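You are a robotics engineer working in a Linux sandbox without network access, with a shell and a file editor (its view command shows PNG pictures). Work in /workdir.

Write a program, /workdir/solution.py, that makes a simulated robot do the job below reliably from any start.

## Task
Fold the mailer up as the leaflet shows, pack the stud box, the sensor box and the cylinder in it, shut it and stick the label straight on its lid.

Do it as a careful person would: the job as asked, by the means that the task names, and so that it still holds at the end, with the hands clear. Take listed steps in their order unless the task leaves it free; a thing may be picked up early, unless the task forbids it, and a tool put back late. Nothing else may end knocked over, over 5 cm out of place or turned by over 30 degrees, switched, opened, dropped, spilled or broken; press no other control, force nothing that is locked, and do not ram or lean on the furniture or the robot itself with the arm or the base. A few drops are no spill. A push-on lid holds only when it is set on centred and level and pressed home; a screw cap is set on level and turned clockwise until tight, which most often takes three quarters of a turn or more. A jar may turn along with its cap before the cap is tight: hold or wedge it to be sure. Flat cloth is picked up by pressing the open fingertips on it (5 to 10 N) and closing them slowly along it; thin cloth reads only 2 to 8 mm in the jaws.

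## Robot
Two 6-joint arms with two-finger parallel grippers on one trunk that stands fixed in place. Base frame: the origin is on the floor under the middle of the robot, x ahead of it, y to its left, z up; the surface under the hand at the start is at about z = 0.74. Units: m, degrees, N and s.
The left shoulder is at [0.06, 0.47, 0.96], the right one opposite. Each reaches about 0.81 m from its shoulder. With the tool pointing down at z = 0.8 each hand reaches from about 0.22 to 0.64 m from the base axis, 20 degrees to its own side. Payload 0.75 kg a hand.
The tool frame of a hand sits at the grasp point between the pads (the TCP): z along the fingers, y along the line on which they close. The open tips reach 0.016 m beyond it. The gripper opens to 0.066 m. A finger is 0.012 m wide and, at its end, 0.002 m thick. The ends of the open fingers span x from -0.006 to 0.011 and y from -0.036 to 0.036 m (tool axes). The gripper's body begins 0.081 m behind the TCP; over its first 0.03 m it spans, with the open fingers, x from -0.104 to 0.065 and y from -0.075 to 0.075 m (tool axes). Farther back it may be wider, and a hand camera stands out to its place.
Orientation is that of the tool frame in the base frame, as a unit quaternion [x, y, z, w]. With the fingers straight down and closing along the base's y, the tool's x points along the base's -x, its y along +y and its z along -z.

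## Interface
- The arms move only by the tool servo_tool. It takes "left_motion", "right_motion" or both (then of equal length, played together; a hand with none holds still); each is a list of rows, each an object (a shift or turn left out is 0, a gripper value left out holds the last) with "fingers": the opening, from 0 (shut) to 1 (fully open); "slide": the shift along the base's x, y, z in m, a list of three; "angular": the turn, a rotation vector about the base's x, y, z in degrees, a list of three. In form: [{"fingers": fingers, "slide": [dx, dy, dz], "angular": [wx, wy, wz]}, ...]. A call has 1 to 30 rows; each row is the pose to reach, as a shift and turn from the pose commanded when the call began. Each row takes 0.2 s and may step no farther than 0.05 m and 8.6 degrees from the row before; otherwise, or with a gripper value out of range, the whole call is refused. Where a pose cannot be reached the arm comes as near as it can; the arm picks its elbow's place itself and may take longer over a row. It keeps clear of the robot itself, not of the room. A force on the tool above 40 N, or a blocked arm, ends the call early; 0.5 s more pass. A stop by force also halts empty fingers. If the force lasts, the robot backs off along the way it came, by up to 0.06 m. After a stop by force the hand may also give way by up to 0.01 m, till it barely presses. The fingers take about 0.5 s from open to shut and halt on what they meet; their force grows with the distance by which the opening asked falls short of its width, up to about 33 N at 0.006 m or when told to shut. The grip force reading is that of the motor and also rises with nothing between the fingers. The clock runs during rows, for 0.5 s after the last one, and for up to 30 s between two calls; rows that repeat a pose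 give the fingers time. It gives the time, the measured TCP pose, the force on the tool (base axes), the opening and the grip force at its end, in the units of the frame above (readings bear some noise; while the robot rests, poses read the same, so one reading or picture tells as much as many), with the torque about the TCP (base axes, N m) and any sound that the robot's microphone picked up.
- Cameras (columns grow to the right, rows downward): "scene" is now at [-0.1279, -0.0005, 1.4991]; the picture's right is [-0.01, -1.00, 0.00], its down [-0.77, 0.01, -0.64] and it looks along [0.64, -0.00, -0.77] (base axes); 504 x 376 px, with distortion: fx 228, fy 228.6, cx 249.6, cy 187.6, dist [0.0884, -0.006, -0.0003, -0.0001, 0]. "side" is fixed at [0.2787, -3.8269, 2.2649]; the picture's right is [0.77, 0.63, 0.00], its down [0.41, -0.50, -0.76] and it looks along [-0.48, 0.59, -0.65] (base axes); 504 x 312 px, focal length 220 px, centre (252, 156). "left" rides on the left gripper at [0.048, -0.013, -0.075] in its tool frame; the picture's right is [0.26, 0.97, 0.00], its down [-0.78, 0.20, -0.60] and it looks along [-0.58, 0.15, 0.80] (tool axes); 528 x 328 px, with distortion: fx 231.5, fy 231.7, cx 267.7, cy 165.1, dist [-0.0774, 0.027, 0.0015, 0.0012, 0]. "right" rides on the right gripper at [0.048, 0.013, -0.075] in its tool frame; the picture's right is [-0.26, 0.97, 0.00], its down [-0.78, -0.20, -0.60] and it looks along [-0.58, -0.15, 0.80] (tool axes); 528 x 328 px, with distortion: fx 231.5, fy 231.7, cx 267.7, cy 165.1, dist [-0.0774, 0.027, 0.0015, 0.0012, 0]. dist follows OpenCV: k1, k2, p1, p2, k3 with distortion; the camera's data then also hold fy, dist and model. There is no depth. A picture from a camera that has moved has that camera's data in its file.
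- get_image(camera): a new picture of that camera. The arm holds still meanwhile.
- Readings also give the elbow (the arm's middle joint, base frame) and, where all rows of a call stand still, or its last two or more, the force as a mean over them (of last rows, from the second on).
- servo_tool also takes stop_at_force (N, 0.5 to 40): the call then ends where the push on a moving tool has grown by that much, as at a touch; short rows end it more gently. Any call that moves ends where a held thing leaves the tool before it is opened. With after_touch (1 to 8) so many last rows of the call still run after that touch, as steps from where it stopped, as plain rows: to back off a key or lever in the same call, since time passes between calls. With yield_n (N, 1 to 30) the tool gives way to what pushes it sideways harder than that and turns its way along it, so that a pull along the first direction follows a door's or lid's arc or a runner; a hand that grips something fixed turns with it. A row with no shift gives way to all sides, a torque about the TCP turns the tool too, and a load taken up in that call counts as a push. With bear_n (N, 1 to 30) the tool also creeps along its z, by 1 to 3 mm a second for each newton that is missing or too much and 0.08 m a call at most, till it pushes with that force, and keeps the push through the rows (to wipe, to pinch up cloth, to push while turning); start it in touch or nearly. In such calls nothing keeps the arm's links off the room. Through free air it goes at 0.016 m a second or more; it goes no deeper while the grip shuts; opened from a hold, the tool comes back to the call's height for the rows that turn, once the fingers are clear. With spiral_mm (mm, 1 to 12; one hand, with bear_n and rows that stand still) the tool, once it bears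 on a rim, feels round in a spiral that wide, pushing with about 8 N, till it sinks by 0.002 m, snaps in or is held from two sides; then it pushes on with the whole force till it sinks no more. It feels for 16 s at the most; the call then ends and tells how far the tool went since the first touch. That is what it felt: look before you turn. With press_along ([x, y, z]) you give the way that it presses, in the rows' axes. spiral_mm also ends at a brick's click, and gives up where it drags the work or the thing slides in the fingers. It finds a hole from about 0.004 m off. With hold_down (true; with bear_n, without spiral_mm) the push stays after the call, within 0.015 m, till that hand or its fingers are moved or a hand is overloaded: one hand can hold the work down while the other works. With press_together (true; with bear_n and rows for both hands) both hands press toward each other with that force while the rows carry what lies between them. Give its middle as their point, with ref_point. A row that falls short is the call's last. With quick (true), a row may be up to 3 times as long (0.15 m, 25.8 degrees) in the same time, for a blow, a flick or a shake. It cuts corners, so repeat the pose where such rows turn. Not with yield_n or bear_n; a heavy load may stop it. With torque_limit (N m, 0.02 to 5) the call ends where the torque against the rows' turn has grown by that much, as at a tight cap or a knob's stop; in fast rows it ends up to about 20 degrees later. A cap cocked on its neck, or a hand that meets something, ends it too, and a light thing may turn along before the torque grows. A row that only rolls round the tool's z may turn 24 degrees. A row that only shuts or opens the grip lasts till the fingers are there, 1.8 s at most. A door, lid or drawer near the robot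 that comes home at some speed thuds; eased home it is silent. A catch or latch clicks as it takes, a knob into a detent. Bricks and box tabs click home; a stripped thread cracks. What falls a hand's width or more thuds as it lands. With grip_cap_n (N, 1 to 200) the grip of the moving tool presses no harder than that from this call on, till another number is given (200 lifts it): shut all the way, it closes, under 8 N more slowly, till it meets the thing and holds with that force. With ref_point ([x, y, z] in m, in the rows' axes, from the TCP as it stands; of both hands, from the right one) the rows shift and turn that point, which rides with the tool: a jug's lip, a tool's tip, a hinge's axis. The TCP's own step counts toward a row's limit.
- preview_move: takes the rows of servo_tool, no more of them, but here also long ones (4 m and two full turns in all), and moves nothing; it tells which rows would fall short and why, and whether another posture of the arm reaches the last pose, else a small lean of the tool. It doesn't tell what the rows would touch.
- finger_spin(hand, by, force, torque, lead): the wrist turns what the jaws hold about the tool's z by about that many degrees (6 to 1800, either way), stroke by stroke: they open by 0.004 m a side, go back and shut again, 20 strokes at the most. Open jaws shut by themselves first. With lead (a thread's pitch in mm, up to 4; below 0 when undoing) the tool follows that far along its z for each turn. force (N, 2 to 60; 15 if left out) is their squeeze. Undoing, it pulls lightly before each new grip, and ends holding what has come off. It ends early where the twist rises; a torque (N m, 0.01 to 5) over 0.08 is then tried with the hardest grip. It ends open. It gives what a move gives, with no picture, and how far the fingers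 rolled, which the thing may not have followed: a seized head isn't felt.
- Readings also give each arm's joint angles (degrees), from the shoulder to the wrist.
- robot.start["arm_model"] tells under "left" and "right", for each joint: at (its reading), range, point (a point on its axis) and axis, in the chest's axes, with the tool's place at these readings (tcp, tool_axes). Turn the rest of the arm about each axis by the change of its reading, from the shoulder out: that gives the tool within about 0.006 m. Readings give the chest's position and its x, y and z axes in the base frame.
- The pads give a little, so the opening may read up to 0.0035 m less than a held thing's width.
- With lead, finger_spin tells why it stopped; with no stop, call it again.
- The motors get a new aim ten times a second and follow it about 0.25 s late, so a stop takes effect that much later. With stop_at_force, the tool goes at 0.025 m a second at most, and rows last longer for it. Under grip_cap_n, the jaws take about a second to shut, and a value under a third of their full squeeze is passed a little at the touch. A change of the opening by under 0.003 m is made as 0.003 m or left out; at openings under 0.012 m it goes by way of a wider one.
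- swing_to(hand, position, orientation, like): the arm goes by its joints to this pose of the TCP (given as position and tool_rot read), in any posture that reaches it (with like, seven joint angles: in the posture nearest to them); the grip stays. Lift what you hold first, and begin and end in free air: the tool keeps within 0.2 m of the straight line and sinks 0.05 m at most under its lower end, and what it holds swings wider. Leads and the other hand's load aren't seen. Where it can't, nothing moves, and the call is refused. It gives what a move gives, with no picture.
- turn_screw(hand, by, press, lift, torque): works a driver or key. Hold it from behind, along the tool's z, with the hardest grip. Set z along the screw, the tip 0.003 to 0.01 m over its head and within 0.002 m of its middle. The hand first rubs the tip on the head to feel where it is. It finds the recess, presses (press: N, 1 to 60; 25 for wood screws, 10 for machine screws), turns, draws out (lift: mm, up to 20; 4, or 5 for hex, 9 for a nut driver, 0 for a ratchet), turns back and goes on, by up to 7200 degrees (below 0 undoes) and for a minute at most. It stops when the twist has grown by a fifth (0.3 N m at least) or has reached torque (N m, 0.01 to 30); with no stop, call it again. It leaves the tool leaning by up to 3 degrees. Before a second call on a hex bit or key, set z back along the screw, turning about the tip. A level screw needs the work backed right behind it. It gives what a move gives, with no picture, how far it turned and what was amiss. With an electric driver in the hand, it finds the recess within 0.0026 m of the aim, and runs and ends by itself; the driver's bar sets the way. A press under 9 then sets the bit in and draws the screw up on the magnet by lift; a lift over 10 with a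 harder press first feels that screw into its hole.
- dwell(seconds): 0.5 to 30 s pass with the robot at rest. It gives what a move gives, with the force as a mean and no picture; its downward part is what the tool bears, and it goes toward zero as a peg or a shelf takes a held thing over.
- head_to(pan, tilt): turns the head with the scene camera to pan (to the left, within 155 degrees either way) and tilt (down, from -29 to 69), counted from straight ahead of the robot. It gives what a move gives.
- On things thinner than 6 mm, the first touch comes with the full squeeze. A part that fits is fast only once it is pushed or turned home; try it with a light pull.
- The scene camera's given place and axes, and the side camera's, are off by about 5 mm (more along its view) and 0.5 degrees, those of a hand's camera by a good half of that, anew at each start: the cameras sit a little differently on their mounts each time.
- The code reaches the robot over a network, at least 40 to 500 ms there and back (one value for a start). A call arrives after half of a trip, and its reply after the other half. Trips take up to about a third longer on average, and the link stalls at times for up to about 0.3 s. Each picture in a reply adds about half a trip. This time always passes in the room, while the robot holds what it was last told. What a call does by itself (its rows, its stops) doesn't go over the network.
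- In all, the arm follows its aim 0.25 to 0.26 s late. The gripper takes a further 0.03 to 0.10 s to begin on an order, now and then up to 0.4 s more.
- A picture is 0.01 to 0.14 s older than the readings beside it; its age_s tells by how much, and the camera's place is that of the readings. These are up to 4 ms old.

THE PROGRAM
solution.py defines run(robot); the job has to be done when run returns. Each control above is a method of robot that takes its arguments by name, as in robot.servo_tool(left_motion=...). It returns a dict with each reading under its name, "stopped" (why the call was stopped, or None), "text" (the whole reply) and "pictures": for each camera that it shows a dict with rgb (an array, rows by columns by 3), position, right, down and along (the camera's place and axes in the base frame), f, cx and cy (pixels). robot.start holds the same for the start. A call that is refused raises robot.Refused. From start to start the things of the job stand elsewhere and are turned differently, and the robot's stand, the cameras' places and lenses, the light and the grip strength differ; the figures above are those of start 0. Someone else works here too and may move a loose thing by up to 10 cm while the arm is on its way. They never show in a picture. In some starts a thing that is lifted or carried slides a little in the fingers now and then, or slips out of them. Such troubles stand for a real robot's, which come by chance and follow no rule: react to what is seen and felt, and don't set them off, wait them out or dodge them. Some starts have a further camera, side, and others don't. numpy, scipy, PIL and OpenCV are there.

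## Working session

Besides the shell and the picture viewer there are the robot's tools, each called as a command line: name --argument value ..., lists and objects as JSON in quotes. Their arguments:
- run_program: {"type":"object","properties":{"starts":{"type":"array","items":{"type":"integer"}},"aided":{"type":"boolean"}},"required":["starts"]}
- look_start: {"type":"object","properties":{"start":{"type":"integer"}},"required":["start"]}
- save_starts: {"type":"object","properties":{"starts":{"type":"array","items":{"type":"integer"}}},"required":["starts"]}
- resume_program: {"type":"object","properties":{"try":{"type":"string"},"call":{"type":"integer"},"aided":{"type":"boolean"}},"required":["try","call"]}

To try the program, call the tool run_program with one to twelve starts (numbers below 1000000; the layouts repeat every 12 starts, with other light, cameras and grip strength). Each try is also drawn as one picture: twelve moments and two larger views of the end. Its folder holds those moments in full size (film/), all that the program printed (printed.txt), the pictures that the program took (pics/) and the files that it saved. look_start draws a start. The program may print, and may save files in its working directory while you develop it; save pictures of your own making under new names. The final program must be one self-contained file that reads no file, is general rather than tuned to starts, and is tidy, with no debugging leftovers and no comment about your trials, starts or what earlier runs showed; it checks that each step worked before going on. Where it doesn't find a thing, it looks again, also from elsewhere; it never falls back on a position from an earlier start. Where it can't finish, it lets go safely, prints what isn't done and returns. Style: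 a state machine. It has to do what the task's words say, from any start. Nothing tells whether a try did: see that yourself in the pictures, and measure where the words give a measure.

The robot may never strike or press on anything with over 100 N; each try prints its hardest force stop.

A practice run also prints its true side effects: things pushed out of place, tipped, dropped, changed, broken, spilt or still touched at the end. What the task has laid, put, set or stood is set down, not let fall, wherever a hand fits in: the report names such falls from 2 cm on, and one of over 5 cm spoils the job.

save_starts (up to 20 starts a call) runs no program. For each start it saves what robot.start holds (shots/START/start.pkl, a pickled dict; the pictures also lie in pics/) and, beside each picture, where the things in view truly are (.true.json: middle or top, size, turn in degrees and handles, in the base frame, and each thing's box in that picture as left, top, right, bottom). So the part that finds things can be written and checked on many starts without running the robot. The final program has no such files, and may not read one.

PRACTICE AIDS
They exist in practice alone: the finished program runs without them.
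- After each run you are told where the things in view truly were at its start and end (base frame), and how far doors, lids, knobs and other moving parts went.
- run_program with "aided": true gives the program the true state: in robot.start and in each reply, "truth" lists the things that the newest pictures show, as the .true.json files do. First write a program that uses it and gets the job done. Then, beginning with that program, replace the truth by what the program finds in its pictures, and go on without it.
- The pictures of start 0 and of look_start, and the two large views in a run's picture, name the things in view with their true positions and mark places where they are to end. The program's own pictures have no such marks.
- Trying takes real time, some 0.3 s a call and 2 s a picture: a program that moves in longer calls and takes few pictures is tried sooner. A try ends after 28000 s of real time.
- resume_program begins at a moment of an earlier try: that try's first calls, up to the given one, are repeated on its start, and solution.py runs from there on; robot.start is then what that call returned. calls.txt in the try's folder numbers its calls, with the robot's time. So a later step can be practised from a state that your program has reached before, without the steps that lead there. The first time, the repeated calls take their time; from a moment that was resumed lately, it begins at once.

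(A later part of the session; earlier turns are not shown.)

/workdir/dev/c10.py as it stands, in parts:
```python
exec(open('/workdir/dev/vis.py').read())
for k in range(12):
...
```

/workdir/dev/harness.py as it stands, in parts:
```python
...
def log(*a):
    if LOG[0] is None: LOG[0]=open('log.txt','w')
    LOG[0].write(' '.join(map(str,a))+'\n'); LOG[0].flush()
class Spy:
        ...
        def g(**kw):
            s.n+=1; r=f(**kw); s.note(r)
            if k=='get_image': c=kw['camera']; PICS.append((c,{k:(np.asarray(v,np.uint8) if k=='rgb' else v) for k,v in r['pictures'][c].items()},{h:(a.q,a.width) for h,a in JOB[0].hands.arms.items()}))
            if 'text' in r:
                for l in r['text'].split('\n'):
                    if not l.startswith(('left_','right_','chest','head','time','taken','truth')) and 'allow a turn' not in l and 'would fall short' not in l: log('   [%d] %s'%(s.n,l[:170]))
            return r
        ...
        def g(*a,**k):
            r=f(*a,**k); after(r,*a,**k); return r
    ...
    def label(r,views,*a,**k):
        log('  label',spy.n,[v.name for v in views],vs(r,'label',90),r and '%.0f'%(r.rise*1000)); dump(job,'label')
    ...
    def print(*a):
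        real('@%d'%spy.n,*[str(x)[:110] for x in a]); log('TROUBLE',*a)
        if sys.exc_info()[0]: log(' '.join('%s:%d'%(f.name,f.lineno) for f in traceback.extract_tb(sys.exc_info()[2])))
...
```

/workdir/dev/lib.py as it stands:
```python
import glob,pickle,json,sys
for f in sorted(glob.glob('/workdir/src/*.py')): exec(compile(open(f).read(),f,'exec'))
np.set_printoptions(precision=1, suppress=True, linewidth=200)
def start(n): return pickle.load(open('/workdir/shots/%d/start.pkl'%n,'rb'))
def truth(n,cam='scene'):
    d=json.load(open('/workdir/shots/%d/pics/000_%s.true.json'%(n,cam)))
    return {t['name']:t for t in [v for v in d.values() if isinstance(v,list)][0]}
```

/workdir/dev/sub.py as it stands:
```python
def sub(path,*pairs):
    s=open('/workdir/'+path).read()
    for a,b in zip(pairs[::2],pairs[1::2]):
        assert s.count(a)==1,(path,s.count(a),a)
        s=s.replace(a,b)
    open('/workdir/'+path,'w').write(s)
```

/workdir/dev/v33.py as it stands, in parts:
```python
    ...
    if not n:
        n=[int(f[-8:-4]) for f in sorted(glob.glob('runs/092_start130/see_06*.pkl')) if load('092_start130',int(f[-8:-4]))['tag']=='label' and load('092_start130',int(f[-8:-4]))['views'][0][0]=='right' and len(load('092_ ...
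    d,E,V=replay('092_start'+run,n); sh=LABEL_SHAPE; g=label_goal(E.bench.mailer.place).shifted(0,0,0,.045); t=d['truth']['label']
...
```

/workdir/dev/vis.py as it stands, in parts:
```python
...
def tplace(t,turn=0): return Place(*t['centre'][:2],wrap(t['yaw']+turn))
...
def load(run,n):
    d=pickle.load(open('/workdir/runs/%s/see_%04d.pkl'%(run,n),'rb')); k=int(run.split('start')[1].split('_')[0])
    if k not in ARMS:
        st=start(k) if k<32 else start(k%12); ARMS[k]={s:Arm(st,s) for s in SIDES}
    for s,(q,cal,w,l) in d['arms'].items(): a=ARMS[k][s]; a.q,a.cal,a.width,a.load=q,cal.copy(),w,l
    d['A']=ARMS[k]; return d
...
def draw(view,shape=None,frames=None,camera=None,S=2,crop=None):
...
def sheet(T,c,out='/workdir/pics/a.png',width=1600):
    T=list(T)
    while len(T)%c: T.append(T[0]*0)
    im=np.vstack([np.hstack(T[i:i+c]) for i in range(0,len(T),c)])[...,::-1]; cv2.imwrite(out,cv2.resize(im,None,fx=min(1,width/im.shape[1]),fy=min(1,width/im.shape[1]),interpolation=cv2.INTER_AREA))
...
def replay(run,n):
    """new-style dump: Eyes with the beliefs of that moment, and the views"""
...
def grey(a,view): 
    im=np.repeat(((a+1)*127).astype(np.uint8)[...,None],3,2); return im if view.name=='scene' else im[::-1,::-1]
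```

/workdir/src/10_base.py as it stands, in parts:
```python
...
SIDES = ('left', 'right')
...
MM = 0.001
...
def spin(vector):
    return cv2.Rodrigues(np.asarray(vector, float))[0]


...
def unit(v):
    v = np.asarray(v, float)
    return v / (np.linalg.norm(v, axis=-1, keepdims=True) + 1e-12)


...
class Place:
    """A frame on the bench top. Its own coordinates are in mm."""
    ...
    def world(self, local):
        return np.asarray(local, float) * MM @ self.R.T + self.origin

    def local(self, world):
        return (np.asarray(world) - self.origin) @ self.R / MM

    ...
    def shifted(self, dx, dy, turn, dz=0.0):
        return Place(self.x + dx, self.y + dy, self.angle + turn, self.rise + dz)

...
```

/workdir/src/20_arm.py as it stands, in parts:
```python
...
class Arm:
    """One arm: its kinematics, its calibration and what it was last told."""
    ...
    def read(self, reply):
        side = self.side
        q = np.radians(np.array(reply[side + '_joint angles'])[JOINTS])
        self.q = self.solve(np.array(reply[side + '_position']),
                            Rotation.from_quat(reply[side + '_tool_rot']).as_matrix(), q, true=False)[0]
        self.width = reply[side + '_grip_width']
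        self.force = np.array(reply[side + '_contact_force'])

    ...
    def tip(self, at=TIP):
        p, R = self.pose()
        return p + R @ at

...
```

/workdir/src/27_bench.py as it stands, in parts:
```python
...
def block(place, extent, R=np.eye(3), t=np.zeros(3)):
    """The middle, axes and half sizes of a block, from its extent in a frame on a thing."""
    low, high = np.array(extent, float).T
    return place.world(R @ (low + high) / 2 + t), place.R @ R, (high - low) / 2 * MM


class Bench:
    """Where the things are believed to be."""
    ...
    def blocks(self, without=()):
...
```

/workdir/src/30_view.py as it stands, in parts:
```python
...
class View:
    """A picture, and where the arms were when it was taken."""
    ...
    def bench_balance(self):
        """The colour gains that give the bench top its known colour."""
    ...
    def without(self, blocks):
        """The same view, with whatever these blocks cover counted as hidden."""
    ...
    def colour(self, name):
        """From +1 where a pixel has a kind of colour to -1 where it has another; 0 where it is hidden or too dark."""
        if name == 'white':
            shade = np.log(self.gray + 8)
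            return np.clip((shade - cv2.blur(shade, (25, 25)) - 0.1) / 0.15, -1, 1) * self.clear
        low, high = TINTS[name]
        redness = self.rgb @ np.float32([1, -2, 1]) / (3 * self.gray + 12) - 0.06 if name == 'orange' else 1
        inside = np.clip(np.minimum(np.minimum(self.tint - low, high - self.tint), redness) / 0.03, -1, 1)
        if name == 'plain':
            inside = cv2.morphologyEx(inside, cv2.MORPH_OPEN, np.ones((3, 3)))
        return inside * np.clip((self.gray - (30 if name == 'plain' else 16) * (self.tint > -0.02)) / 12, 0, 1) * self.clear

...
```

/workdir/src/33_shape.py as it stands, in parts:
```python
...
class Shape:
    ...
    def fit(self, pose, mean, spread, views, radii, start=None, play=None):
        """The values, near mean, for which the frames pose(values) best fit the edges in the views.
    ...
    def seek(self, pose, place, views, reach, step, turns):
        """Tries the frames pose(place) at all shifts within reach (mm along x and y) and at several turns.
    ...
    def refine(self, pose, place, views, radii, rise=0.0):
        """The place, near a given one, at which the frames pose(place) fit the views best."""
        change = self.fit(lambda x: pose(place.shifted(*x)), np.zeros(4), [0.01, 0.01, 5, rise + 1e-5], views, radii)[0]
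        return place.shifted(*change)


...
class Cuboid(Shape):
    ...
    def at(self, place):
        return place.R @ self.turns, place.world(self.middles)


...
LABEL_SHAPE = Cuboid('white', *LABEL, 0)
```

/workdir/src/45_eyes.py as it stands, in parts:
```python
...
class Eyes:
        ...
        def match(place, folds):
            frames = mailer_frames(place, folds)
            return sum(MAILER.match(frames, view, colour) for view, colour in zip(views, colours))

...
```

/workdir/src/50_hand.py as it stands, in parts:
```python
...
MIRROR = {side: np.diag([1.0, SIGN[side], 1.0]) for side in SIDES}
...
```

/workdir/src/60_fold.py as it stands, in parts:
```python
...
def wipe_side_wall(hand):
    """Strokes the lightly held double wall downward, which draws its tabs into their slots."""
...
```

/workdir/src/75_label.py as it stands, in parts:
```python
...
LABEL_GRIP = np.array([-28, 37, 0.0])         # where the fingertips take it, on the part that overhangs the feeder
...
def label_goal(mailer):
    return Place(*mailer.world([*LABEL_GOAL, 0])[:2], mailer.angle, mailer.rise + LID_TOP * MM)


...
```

```bash
cd /workdir && for s in 120 121 122 123 124 125 126 127 129 130 131; do awk '/=== left lock/{p=1} /=== right side/{p=0} p' runs/092_start$s/log.txt | grep "raise_side_wall.sweep\|roll_side_wall.sweep" | sed 's/_side_wall.sweep//; s/L[bf]e=[0-9]* //g' | cut -c1-110 | tr '\n' ' '; echo; done; grep -c "wipe_side_wall.grip" runs/092_start1*/log.txt | tr '\n' ' '; grep -h TROUBLE runs/092_start1*/log.txt | cut -c1-70 | sort | uniq -c | sort -rn
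```

```text
327 raise m(0,2,1,a-0,t0) Li=31 Lo=90 Lt=54 | l(4,91,66)e(3,2,4)f(-6,8,7)w25 330 roll m(2,-3,1,a1,t0) Li=49 Lt=97 | l(0,82,32)e(0,-2,3)f(-3,4,3)w32 
342 raise m(-2,-0,1,a-1,t0) Li=33 Lo=90 Lt=50 | l(6,90,68)e(5,0,6)f(-5,9,6)w26 345 roll m(2,-4,1,a1,t0) Li=46 Lt=98 | l(4,83,35)e(4,-2,6)f(-2,5,4)w32 
337 raise m(-1,1,1,a-2,t0) Li=33 Lo=90 Lt=61 | l(4,91,64)e(3,2,2)f(-6,8,6)w25 340 roll m(2,-3,1,a-1,t0) Li=50 Lt=99 | l(3,85,32)e(3,0,3)f(-4,6,4)w30 
353 raise m(-0,-1,1,a0,t0) Li=24 Lo=90 Lt=59 | l(4,89,66)e(3,-0,4)f(-6,8,7)w26 356 roll m(2,-5,3,a1,t1) Li=47 Lt=99 | l(2,81,33)e(2,-4,4)f(-3,3,4)w32 
306 raise m(-1,1,1,a1,t0) Li=41 Lo=90 Lt=51 | l(5,90,65)e(4,0,3)f(-5,8,6)w25 309 roll m(-1,-4,1,a2,t0) Li=64 Lt=86 | l(2,82,33)e(2,-2,4)f(-3,4,3)w30 
283 raise m(-0,1,1,a-0,t0) Li=41 Lo=90 Lt=50 | l(4,90,66)e(3,-0,4)f(-5,7,7)w26 286 roll m(-0,-3,2,a1,t0) Li=64 Lt=86 | l(2,82,32)e(2,-2,3)f(-1,3,2)w30 
313 raise m(-1,1,1,a-0,t0) Li=16 Lo=90 Lt=70 | l(4,91,64)e(2,1,2)f(-5,7,6)w24 316 roll m(-0,-4,2,a-0,t0) Li=51 Lt=97 | l(3,82,33)e(3,-2,3)f(-3,2,3)w30 
311 raise m(0,3,1,a1,t0) Li=36 Lo=90 Lt=52 | l(3,90,66)e(2,1,4)f(-5,5,6)w25 314 roll m(1,1,2,a1,t0) Li=51 Lt=96 | l(2,85,33)e(2,0,4)f(-4,5,3)w30 
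294 raise m(-1,0,1,a-0,t0) Li=36 Lo=90 Lt=52 | l(4,90,66)e(2,1,4)f(-4,5,5)w25 297 roll m(-0,-3,1,a-0,t0) Li=57 Lt=90 | l(3,84,35)e(3,-0,6)f(-4,4,5)w30 
331 raise m(-2,-1,1,a-0,t0) Li=13 Lo=90 Lt=65 | l(4,90,67)e(3,0,5)f(-5,6,5)w25 334 roll m(-1,-3,2,a-0,t0) Li=48 Lt=98 | l(4,84,35)e(4,-1,5)f(-3,4,3)w30 
324 raise m(1,-0,1,a-0,t0) Li=14 Lo=90 Lt=68 | l(4,91,65)e(2,1,3)f(-4,6,6)w25 327 roll m(2,-3,1,a1,t0) Li=47 Lt=99 | l(2,83,33)e(2,-1,4)f(-2,1,3)w32 
runs/092_start120/log.txt:6 runs/092_start121/log.txt:6 runs/092_start122/log.txt:6 runs/092_start123/log.txt:9 runs/092_start124/log.txt:6 runs/092_start125/log.txt:6 runs/092_start126/log.txt:6 runs/092_start127/log.txt:6 runs/092_start128/log.txt:0 runs/092_start129/log.txt:6 runs/092_start130/log.txt:6 runs/092_start131/log.txt:6      26 TROUBLE take label: the label is not where it was
      9 TROUBLE take label: the label is not to be seen
      8 TROUBLE take label: the fingers have met the feeder
      8 TROUBLE not done: the label is not stuck on
      6 TROUBLE pack: a move was cut short (out of reach)
      5 TROUBLE wings: a wing does not stay up
      5 TROUBLE take label: a move was cut short (stopped in row 20 (right han
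      5 TROUBLE flap: the flap does not stay bent
      3 TROUBLE right ears: the right hand cannot reach [ 0.5 -0.   0.8]
      3 TROUBLE right ears: the right back ear does not stay in
      2 TROUBLE wings: a move was cut short (out of reach)
      2 TROUBLE right lock: a move was cut short (stopped in row 4 (right hand
      1 TROUBLE wings: the mailer is not to be seen
      1 TROUBLE right lock: a move was cut short (stopped in row 3 (right hand
      1 TROUBLE not done: the mailer is not folded up; the stud box is not pac
      1 TROUBLE not done: the cylinder is not packed; the lid is not shut; the
      1 TROUBLE make room: the cylinder is not where it was
      1 TROUBLE make room: a move was cut short (stopped in row 3 (left hand):
      1 TROUBLE back wall: the back wall did not swing over
```

```bash
cd /workdir && cat > dev/v36.py <<'E'
exec(open('/workdir/dev/vis.py').read())
sh=LABEL_SHAPE
for run,n in (('122',570),('124',576),('125',526),('126',579),('127',548),('129',549),('130',577),('130',588),('131',567)):
    d,E,V=replay('092_start'+run,n); g=E.bench.label.place; v=V[-1]; o=[]
    for step in (4,3,2):
        s,p=sh.seek(sh.at,g,[v],(20,20),step,np.linspace(-12,12,9)); r=sh.refine(sh.at,p,[v],(6,4,2,2),4*MM)
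        f=[sh.seek(sh.at,g.shifted(dx,dy,0),[v],(20,20),step,np.linspace(-12,12,9))[0] for dx,dy in((.05,0),(-.05,0),(0,.05),(0,-.05))]
        o.append('%.2f %s a%.1f m%.0f false %.2f'%(s,g.local(r.origin),r.angle-g.angle,sh.match(sh.at(r),v,v.colour('white')),max(f)))
    print(run,' | '.join(o))
E
python3 dev/v36.py
```

```text
122 0.50 [-5.7 -5.1 -1. ] a0.3 m14 false 0.11 | 0.52 [-5.6 -4.8 -1.1] a0.3 m14 false 0.09 | 0.53 [-5.7 -4.6 -1.1] a0.1 m13 false 0.02
124 0.36 [11.9 -5.8  2.2] a1.2 m6 false 0.27 | 0.23 [11.1 -4.6  3. ] a1.4 m6 false 0.22 | 0.10 [10.3 -3.3  3.6] a1.2 m7 false 0.27
125 0.54 [ 0.6 -3.5  1.5] a-0.9 m18 false 0.34 | 0.63 [ 0.6 -3.3  1.4] a-0.6 m18 false 0.30 | 0.60 [ 0.5 -3.3  1.5] a-0.6 m18 false 0.21
126 0.49 [-4.3  0.  -0.9] a0.8 m16 false 0.08 | 0.53 [-4.2  0.  -0.9] a0.6 m16 false 0.05 | 0.47 [-4.4  0.2 -0.9] a1.0 m16 false -0.00
127 0.51 [-1.7 -4.3  2.6] a-0.4 m15 false 0.24 | 0.58 [-1.5 -4.   2.4] a-0.2 m15 false 0.15 | 0.54 [-1.6 -3.9  2.4] a-0.1 m16 false 0.07
129 0.52 [-6.4 -0.2  0.4] a0.6 m20 false 0.18 | 0.53 [-6.5 -0.2  0.4] a0.5 m20 false 0.14 | 0.47 [-6.4 -0.2  0.4] a0.6 m20 false 0.11
130 0.26 [-0.6 -3.5  0.4] a-0.5 m5 false 0.26 | 0.24 [-0.3 -2.8  0.1] a-0.5 m5 false 0.19 | 0.20 [-0.4 -2.9  0.2] a0.1 m5 false 0.12
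130 0.24 [-0.3 -3.2  0.4] a-0.6 m5 false 0.24 | 0.26 [-0.4 -3.   0.2] a0.3 m5 false 0.16 | 0.21 [-0.4 -3.1  0.3] a0.0 m5 false 0.10
131 0.61 [-5.2  0.2  0.6] a-0.2 m17 false 0.26 | 0.67 [-5.2 -0.   0.7] a-0.3 m17 false 0.16 | 0.65 [-5.1  0.7  0.4] a-0.3 m17 false 0.07
```

```bash
cd /workdir && cat > dev/v36.py <<'E'
exec(open('/workdir/dev/vis.py').read())
sh=LABEL_SHAPE; old=View.colour
def mk(th,w):
    def colour(s,name):
        if name!='white' or not s.arm: return old(s,name)
        g=s.rgb.min(2); return np.clip((g/np.percentile(g,99.5)-th)/w,-1,1).astype(np.float32)*s.clear
    return colour
T=[]
for run,n in (('122',570),('124',576),('125',526),('126',579),('127',548),('129',549),('130',577),('131',567)):
    d,E,V=replay('092_start'+run,n); g=E.bench.label.place; v=V[-1]; o=[]
    for th in (.65,.75,.85):
        View.colour=mk(th,.08); step=4
        s,p=sh.seek(sh.at,g,[v],(20,20),step,np.linspace(-12,12,9)); r=sh.refine(sh.at,p,[v],(6,4,2,2),4*MM)
        f=[sh.seek(sh.at,g.shifted(dx,dy,0),[v],(20,20),step,np.linspace(-12,12,9))[0] for dx,dy in((.05,0),(-.05,0),(0,.05),(0,-.05))]
        o.append('%.2f %s a%.1f m%.0f false %.2f'%(s,g.local(r.origin),r.angle-g.angle,sh.match(sh.at(r),v,v.colour('white')),max(f)))
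        if th==.75: T+=[np.minimum(draw(v,sh,sh.at(r),S=1),255)//2+grey(v.colour('white'),v)//2]
    print(run,np.percentile(v.rgb.min(2),[50,99.5]),' | '.join(o))
sheet([cv2.resize(t,(528,328)) for t in T],4,width=1600)
E
python3 dev/v36.py
```

```text
122 [ 48.6 169.5] 0.62 [-5.8 -5.1 -1. ] a0.3 m24 false 0.12 | 0.64 [-5.6 -4.4 -1.1] a-0.1 m21 false 0.12 | 0.68 [-5.5 -4.3 -1.2] a-0.2 m18 false 0.14
124 [ 54.5 236.2] 0.72 [13.2 -7.4  1.2] a1.2 m21 false 0.35 | 0.71 [12.1 -5.8  2.2] a1.2 m13 false 0.35 | 0.71 [11.2 -5.   2.9] a1.9 m9 false 0.34
125 [ 53.9 207.4] 0.75 [ 1.  -3.   1.2] a-0.4 m28 false 0.14 | 0.73 [ 0.5 -3.6  1.6] a-0.7 m22 false 0.13 | 0.69 [ 1.2 -2.6  1.2] a-1.2 m15 false 0.23
126 [ 43.2 208.9] 0.81 [-4.6  0.3 -0.9] a1.3 m33 false 0.03 | 0.81 [-4.4  0.7 -1. ] a1.0 m29 false 0.04 | 0.78 [-4.3  0.9 -1.1] a0.7 m18 false 0.05
127 [ 45.6 181.8] 0.73 [-1.5 -4.   2.4] a-0.1 m26 false 0.00 | 0.72 [-1.5 -4.   2.4] a-0.1 m21 false -0.00 | 0.68 [-1.5 -3.7  2.4] a-0.5 m16 false 0.07
129 [ 40.1 170.8] 0.73 [-6.3 -0.4  0.4] a0.3 m29 false 0.12 | 0.73 [-6.3 -0.4  0.4] a0.3 m24 false 0.11 | 0.72 [-6.6 -0.4  0.5] a0.7 m18 false 0.12
130 [ 57.4 209.2] 0.43 [-0.3 -2.5  0. ] a-0.5 m18 false -0.01 | 0.52 [ 0.  -2.3 -0.1] a-0.0 m19 false -0.07 | 0.59 [-0.2 -2.1 -0.2] a0.3 m13 false 0.09
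131 [ 45.5 193. ] 0.75 [-5.   0.2  0.6] a-0.1 m27 false 0.07 | 0.73 [-5.   0.2  0.6] a-0.1 m22 false 0.07 | 0.69 [-4.7  1.2  0.2] a-1.0 m15 false 0.06
```

View /workdir/pics/a.png

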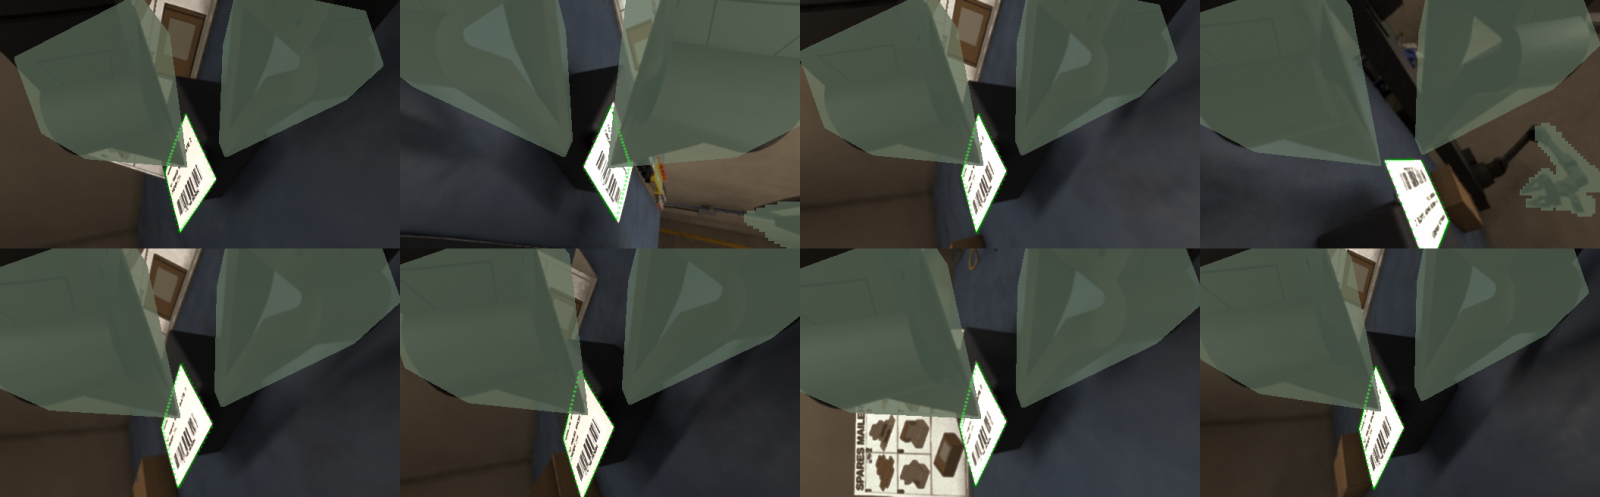

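```bash
cd /workdir && cat > dev/v37.py <<'E'
exec(open('/workdir/dev/vis.py').read())
sh=LABEL_SHAPE; old=View.colour
def mk(th,w):
    def colour(s,name):
        g=s.rgb.min(2); return np.clip((g/np.percentile(g,99.5)-th)/w,-1,1).astype(np.float32)*s.clear
    return colour
import re as _re
for run in range(120,132):
    n=[int(m[1]) for m in _re.finditer(r"label (\d+) \['scene'\]",open('runs/092_start%d/log.txt'%run).read())][0]
    d,E,V=replay('092_start%d'%run,n); v=V[-1]; t=d['truth']['label']; g=tplace(t,90); g=Place(g.x,g.y,g.angle,.075); o=[]
    v=v.without([E.bench.blocks()['leaflet']]); v2=v.without([block(g,((-40,40),(-52,52),(-1,1)))])
    for c in (old,mk(.55,.08),mk(.72,.08)):
        View.colour=c; A=Place(.42,-.3,0,.075)
        s,p=sh.seek(sh.at,A,[v],(200,200),4,np.linspace(-60,60,25)); r=sh.refine(sh.at,p,[v],(6,4,2,2))
        f,p=sh.seek(sh.at,A,[v2],(200,200),4,np.linspace(-60,60,25))
        o.append('%.2f %s a%.1f false %.2f'%(s,g.local(r.origin)[:2],r.angle-g.angle,f))
    print(run,' | '.join(o))
E
python3 dev/v37.py
```

```text
120 0.71 [5.8 6.7] a-0.6 false 0.40 | 0.70 [6.4 6.9] a-0.6 false 0.44 | 0.81 [6.4 6.9] a-0.6 false 0.46
121 0.75 [ 1.2 -3.7] a0.4 false 0.32 | 0.73 [ 1.7 -3.9] a0.5 false 0.29 | 0.81 [ 1.7 -3.9] a0.5 false 0.26
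122 0.64 [-6.   6.1] a-0.1 false 0.42 | 0.75 [-6.   6.1] a-0.1 false 0.43 | 0.77 [-6.   6.1] a-0.1 false 0.44
123 0.78 [-6.2  0.6] a-0.4 false 0.42 | 0.77 [-5.8  0.7] a-0.4 false 0.44 | 0.81 [-6.2  0.6] a-0.4 false 0.38
124 0.72 [3.8 6.1] a0.2 false 0.39 | 0.76 [3.8 6.1] a0.2 false 0.36 | 0.81 [3.8 5.9] a0.9 false 0.32
125 0.66 [-2.3  1.4] a0.6 false 0.39 | 0.67 [-2.2  1.1] a-0.2 false 0.41 | 0.77 [-2.2  1.1] a0.6 false 0.40
126 0.57 [ 7.4 -6.4] a-1.5 false 0.22 | 0.54 [ 7.4 -6.4] a-1.5 false 0.21 | 0.77 [ 7.4 -6.4] a-1.5 false 0.16
127 0.62 [11.3 -5.3] a0.0 false 0.40 | 0.54 [12.1 -5.4] a-0.2 false 0.42 | 0.74 [12.1 -5.4] a-0.2 false 0.48
128 0.70 [-3.3 -0.9] a-0.6 false 0.42 | 0.68 [-3.3 -0.9] a-0.6 false 0.47 | 0.79 [-3.3 -0.9] a-0.5 false 0.47
129 0.72 [0.  0.9] a-0.8 false 0.40 | 0.73 [0.  0.9] a-0.8 false 0.41 | 0.78 [0.  0.9] a-0.8 false 0.40
130 0.50 [5. 0.] a0.6 false 0.24 | 0.41 [ 7.1 -0.1] a0.4 false 0.35 | 0.70 [5. 0.] a0.6 false 0.18
131 0.78 [-4.8  5.5] a-0.1 false 0.39 | 0.74 [-4.8  5.5] a-0.1 false 0.40 | 0.81 [-4.8  5.5] a-0.1 false 0.41
```

```bash
cd /workdir && cp -r src old/src_ctx13 && cat dev/sub.py && python3 - <<'E'
import sys; sys.path.insert(0,'dev')
from sub import sub
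sub('src/30_view.py',"""            shade = np.log(self.gray + 8)
            return np.clip((shade - cv2.blur(shade, (25, 25)) - 0.1) / 0.15, -1, 1) * self.clear
""","""            shade = self.rgb.min(2)
            return np.clip((shade / np.float32(np.percentile(shade, 99.5)) - 0.72) / 0.08, -1, 1) * self.clear
""")
E
cat > dev/v38.py <<'E'
exec(open('/workdir/dev/vis.py').read())
sh=LABEL_SHAPE
for k in range(32):
    st=start(k); A={s:Arm(st,s) for s in SIDES}; P=st['pictures']['scene']; v=View(P,A,'scene'); v=View(P,A,'scene',v.bench_balance()); t=truth(k).get('label')
    v=v.without([Bench().blocks()['leaflet']])
    s,p=sh.seek(sh.at,Place(.42,-.3,0,.075),[v],(200,200),4,np.linspace(-60,60,25))
    print(k,'%.2f'%s,t and p.local(t['centre'])[:2].round(),end=' | ')
E
python3 dev/v38.py
```

```text
def sub(path,*pairs):
    s=open('/workdir/'+path).read()
    for a,b in zip(pairs[::2],pairs[1::2]):
        assert s.count(a)==1,(path,s.count(a),a)
        s=s.replace(a,b)
    open('/workdir/'+path,'w').write(s)
0 0.63 [-5.  0.] | 1 0.83 [0. 2.] | 2 0.78 [0. 6.] | 3 0.33 [-2.  1.] | 4 0.81 [-1. -2.] | 5 0.78 [ -4. -11.] | 6 0.00 [-116.  202.] | 7 0.81 [-8. -4.] | 8 0.08 [-51. 214.] | 9 0.79 [-1. -1.] | 10 0.74 [ -6. -12.] | 11 0.75 [ 2. -0.] | 12 0.76 [-4. -9.] | 13 0.78 [ 5. -1.] | 14 0.74 [ 9. -0.] | 15 0.65 [-4.  6.] | 16 0.78 [0. 6.] | 17 0.78 [-3.  9.] | 18 0.64 [-4. -7.] | 19 0.74 [ 5. -1.] | 20 0.00 [-160.  101.] | 21 0.75 [-9. -5.] | 22 0.71 [ 7. -3.] | 23 0.77 [-6.  1.] | 24 0.80 [-11.   1.] | 25 0.80 [-2. 10.] | 26 0.80 [ 5. -1.] | 27 0.80 [ -7. -11.] | 28 0.80 [-6.  1.] | 29 0.67 [-3.  5.] | 30 0.71 [-8.  1.] | 31 0.81 [-16.  -2.] | 
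```

```bash
cd /workdir && cat > dev/v39.py <<'E'
exec(open('/workdir/dev/vis.py').read())
T=[]; sh=LABEL_SHAPE
for run,n,side in (('122',582,'right'),('126',591,'right'),('130',0,'right'),('124',588,'left')):
    if not n:
        n=[int(f[-8:-4]) for f in sorted(glob.glob('runs/092_start130/see_06*.pkl')) if load('092_start130',int(f[-8:-4]))['tag']=='label' and load('092_start130',int(f[-8:-4]))['views'][0][0]=='right' and len(load('092_start130',int(f[-8:-4]))['views'])==2][0]
    d,E,V=replay('092_start'+run,n); g=label_goal(E.bench.mailer.place); t=d['truth']['label']; v=V[-1]
    grip=MIRROR[side]@LABEL_GRIP; print(run,t, g.local(t['centre']),g.local(d['A'][side].tip()))
    def pose(place,a=20,b=0):
        turn=spin(np.radians(a)*unit(np.cross([0,0,1],-grip))+np.radians(b)*unit(grip))
        return (place.R@turn)[None],place.world(grip-turn@grip+[0,0,45])[None]
    for a in (10,20,30):
        s,p=sh.seek(functools.partial(pose,a=a),g,[v],(24,24),4,np.linspace(-24,24,25)); print('  ',a,'%.2f'%s,g.local(p.origin),p.angle-g.angle)
    x=sh.fit(lambda x:pose(g.shifted(*x[:3]),*x[3:]),np.array([0,0,0,20,0.]),[.005,.005,3,8,8],[v],(8,6,4,2))[0]; print('  fit',x*[1000,1000,1,1,1])
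    T+=[draw(v,sh,pose(g.shifted(*x[:3]),*x[3:]),S=1)]
sheet([cv2.resize(t,(528,328)) for t in T],2,width=1100)
E
python3 dev/v39.py
```

```text
122 {'name': 'label', 'centre': [0.342, 0.06, 0.833], 'size': [0.1, 0.076, 0.0], 'yaw': -93.0, 'tilt': 24, 'foot_top_z': [0.812, 0.853], 'n': 582} [ 0.2  5.3 27. ] [-26.1 -32.9  45.2]
   10 0.22 [0. 0. 0.] 0.0
   20 0.45 [3.7 4.3 0. ] -6.0
   30 0.25 [23.9  1.9  0. ] -18.0
  fit [ 2.2  2.7 -0.2 16.8 -0.2]
126 {'name': 'label', 'centre': [0.347, 0.058, 0.833], 'size': [0.1, 0.076, 0.0], 'yaw': -87.0, 'tilt': 23, 'foot_top_z': [0.812, 0.853], 'n': 591} [-2.6  0.2 27. ] [-27.8 -33.6  44.9]
   10 0.49 [0. 0. 0.] 0.0
   20 0.76 [8.  3.9 0. ] -2.0
   30 0.29 [16.1  7.9  0. ] -4.0
  fit [ 4.   2.4 -0.6 18.2 -0.7]
130 {'name': 'label', 'centre': [0.345, 0.062, 0.833], 'size': [0.1, 0.076, 0.0], 'yaw': -91.0, 'tilt': 23, 'foot_top_z': [0.813, 0.853], 'n': 633} [-0.1  0.9 27. ] [-22.1 -33.5  44. ]
   10 0.36 [0. 0. 0.] -1.9999999999999996
   20 0.64 [7.8 4.4 0. ] -1.9999999999999996
   30 0.27 [19.6  8.9  0. ] -1.9999999999999996
  fit [ 3.   2.2  0.1 16.6 -0.7]
124 {'name': 'label', 'centre': [0.357, 0.051, 0.838], 'size': [0.1, 0.076, 0.0], 'yaw': -89.0, 'tilt': 22, 'foot_top_z': [0.821, 0.856], 'n': 588} [-5.5  3.7 32. ] [-25.4  33.2  43.5]
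   10 0.13 [-16.1   3.7   0. ] 6.0
   20 0.31 [4.  0.1 0. ] 14.0
   30 0.25 [12.   0.2  0. ] 16.0
  fit [ 1.8  2.8  1.9 17.  10. ]
```

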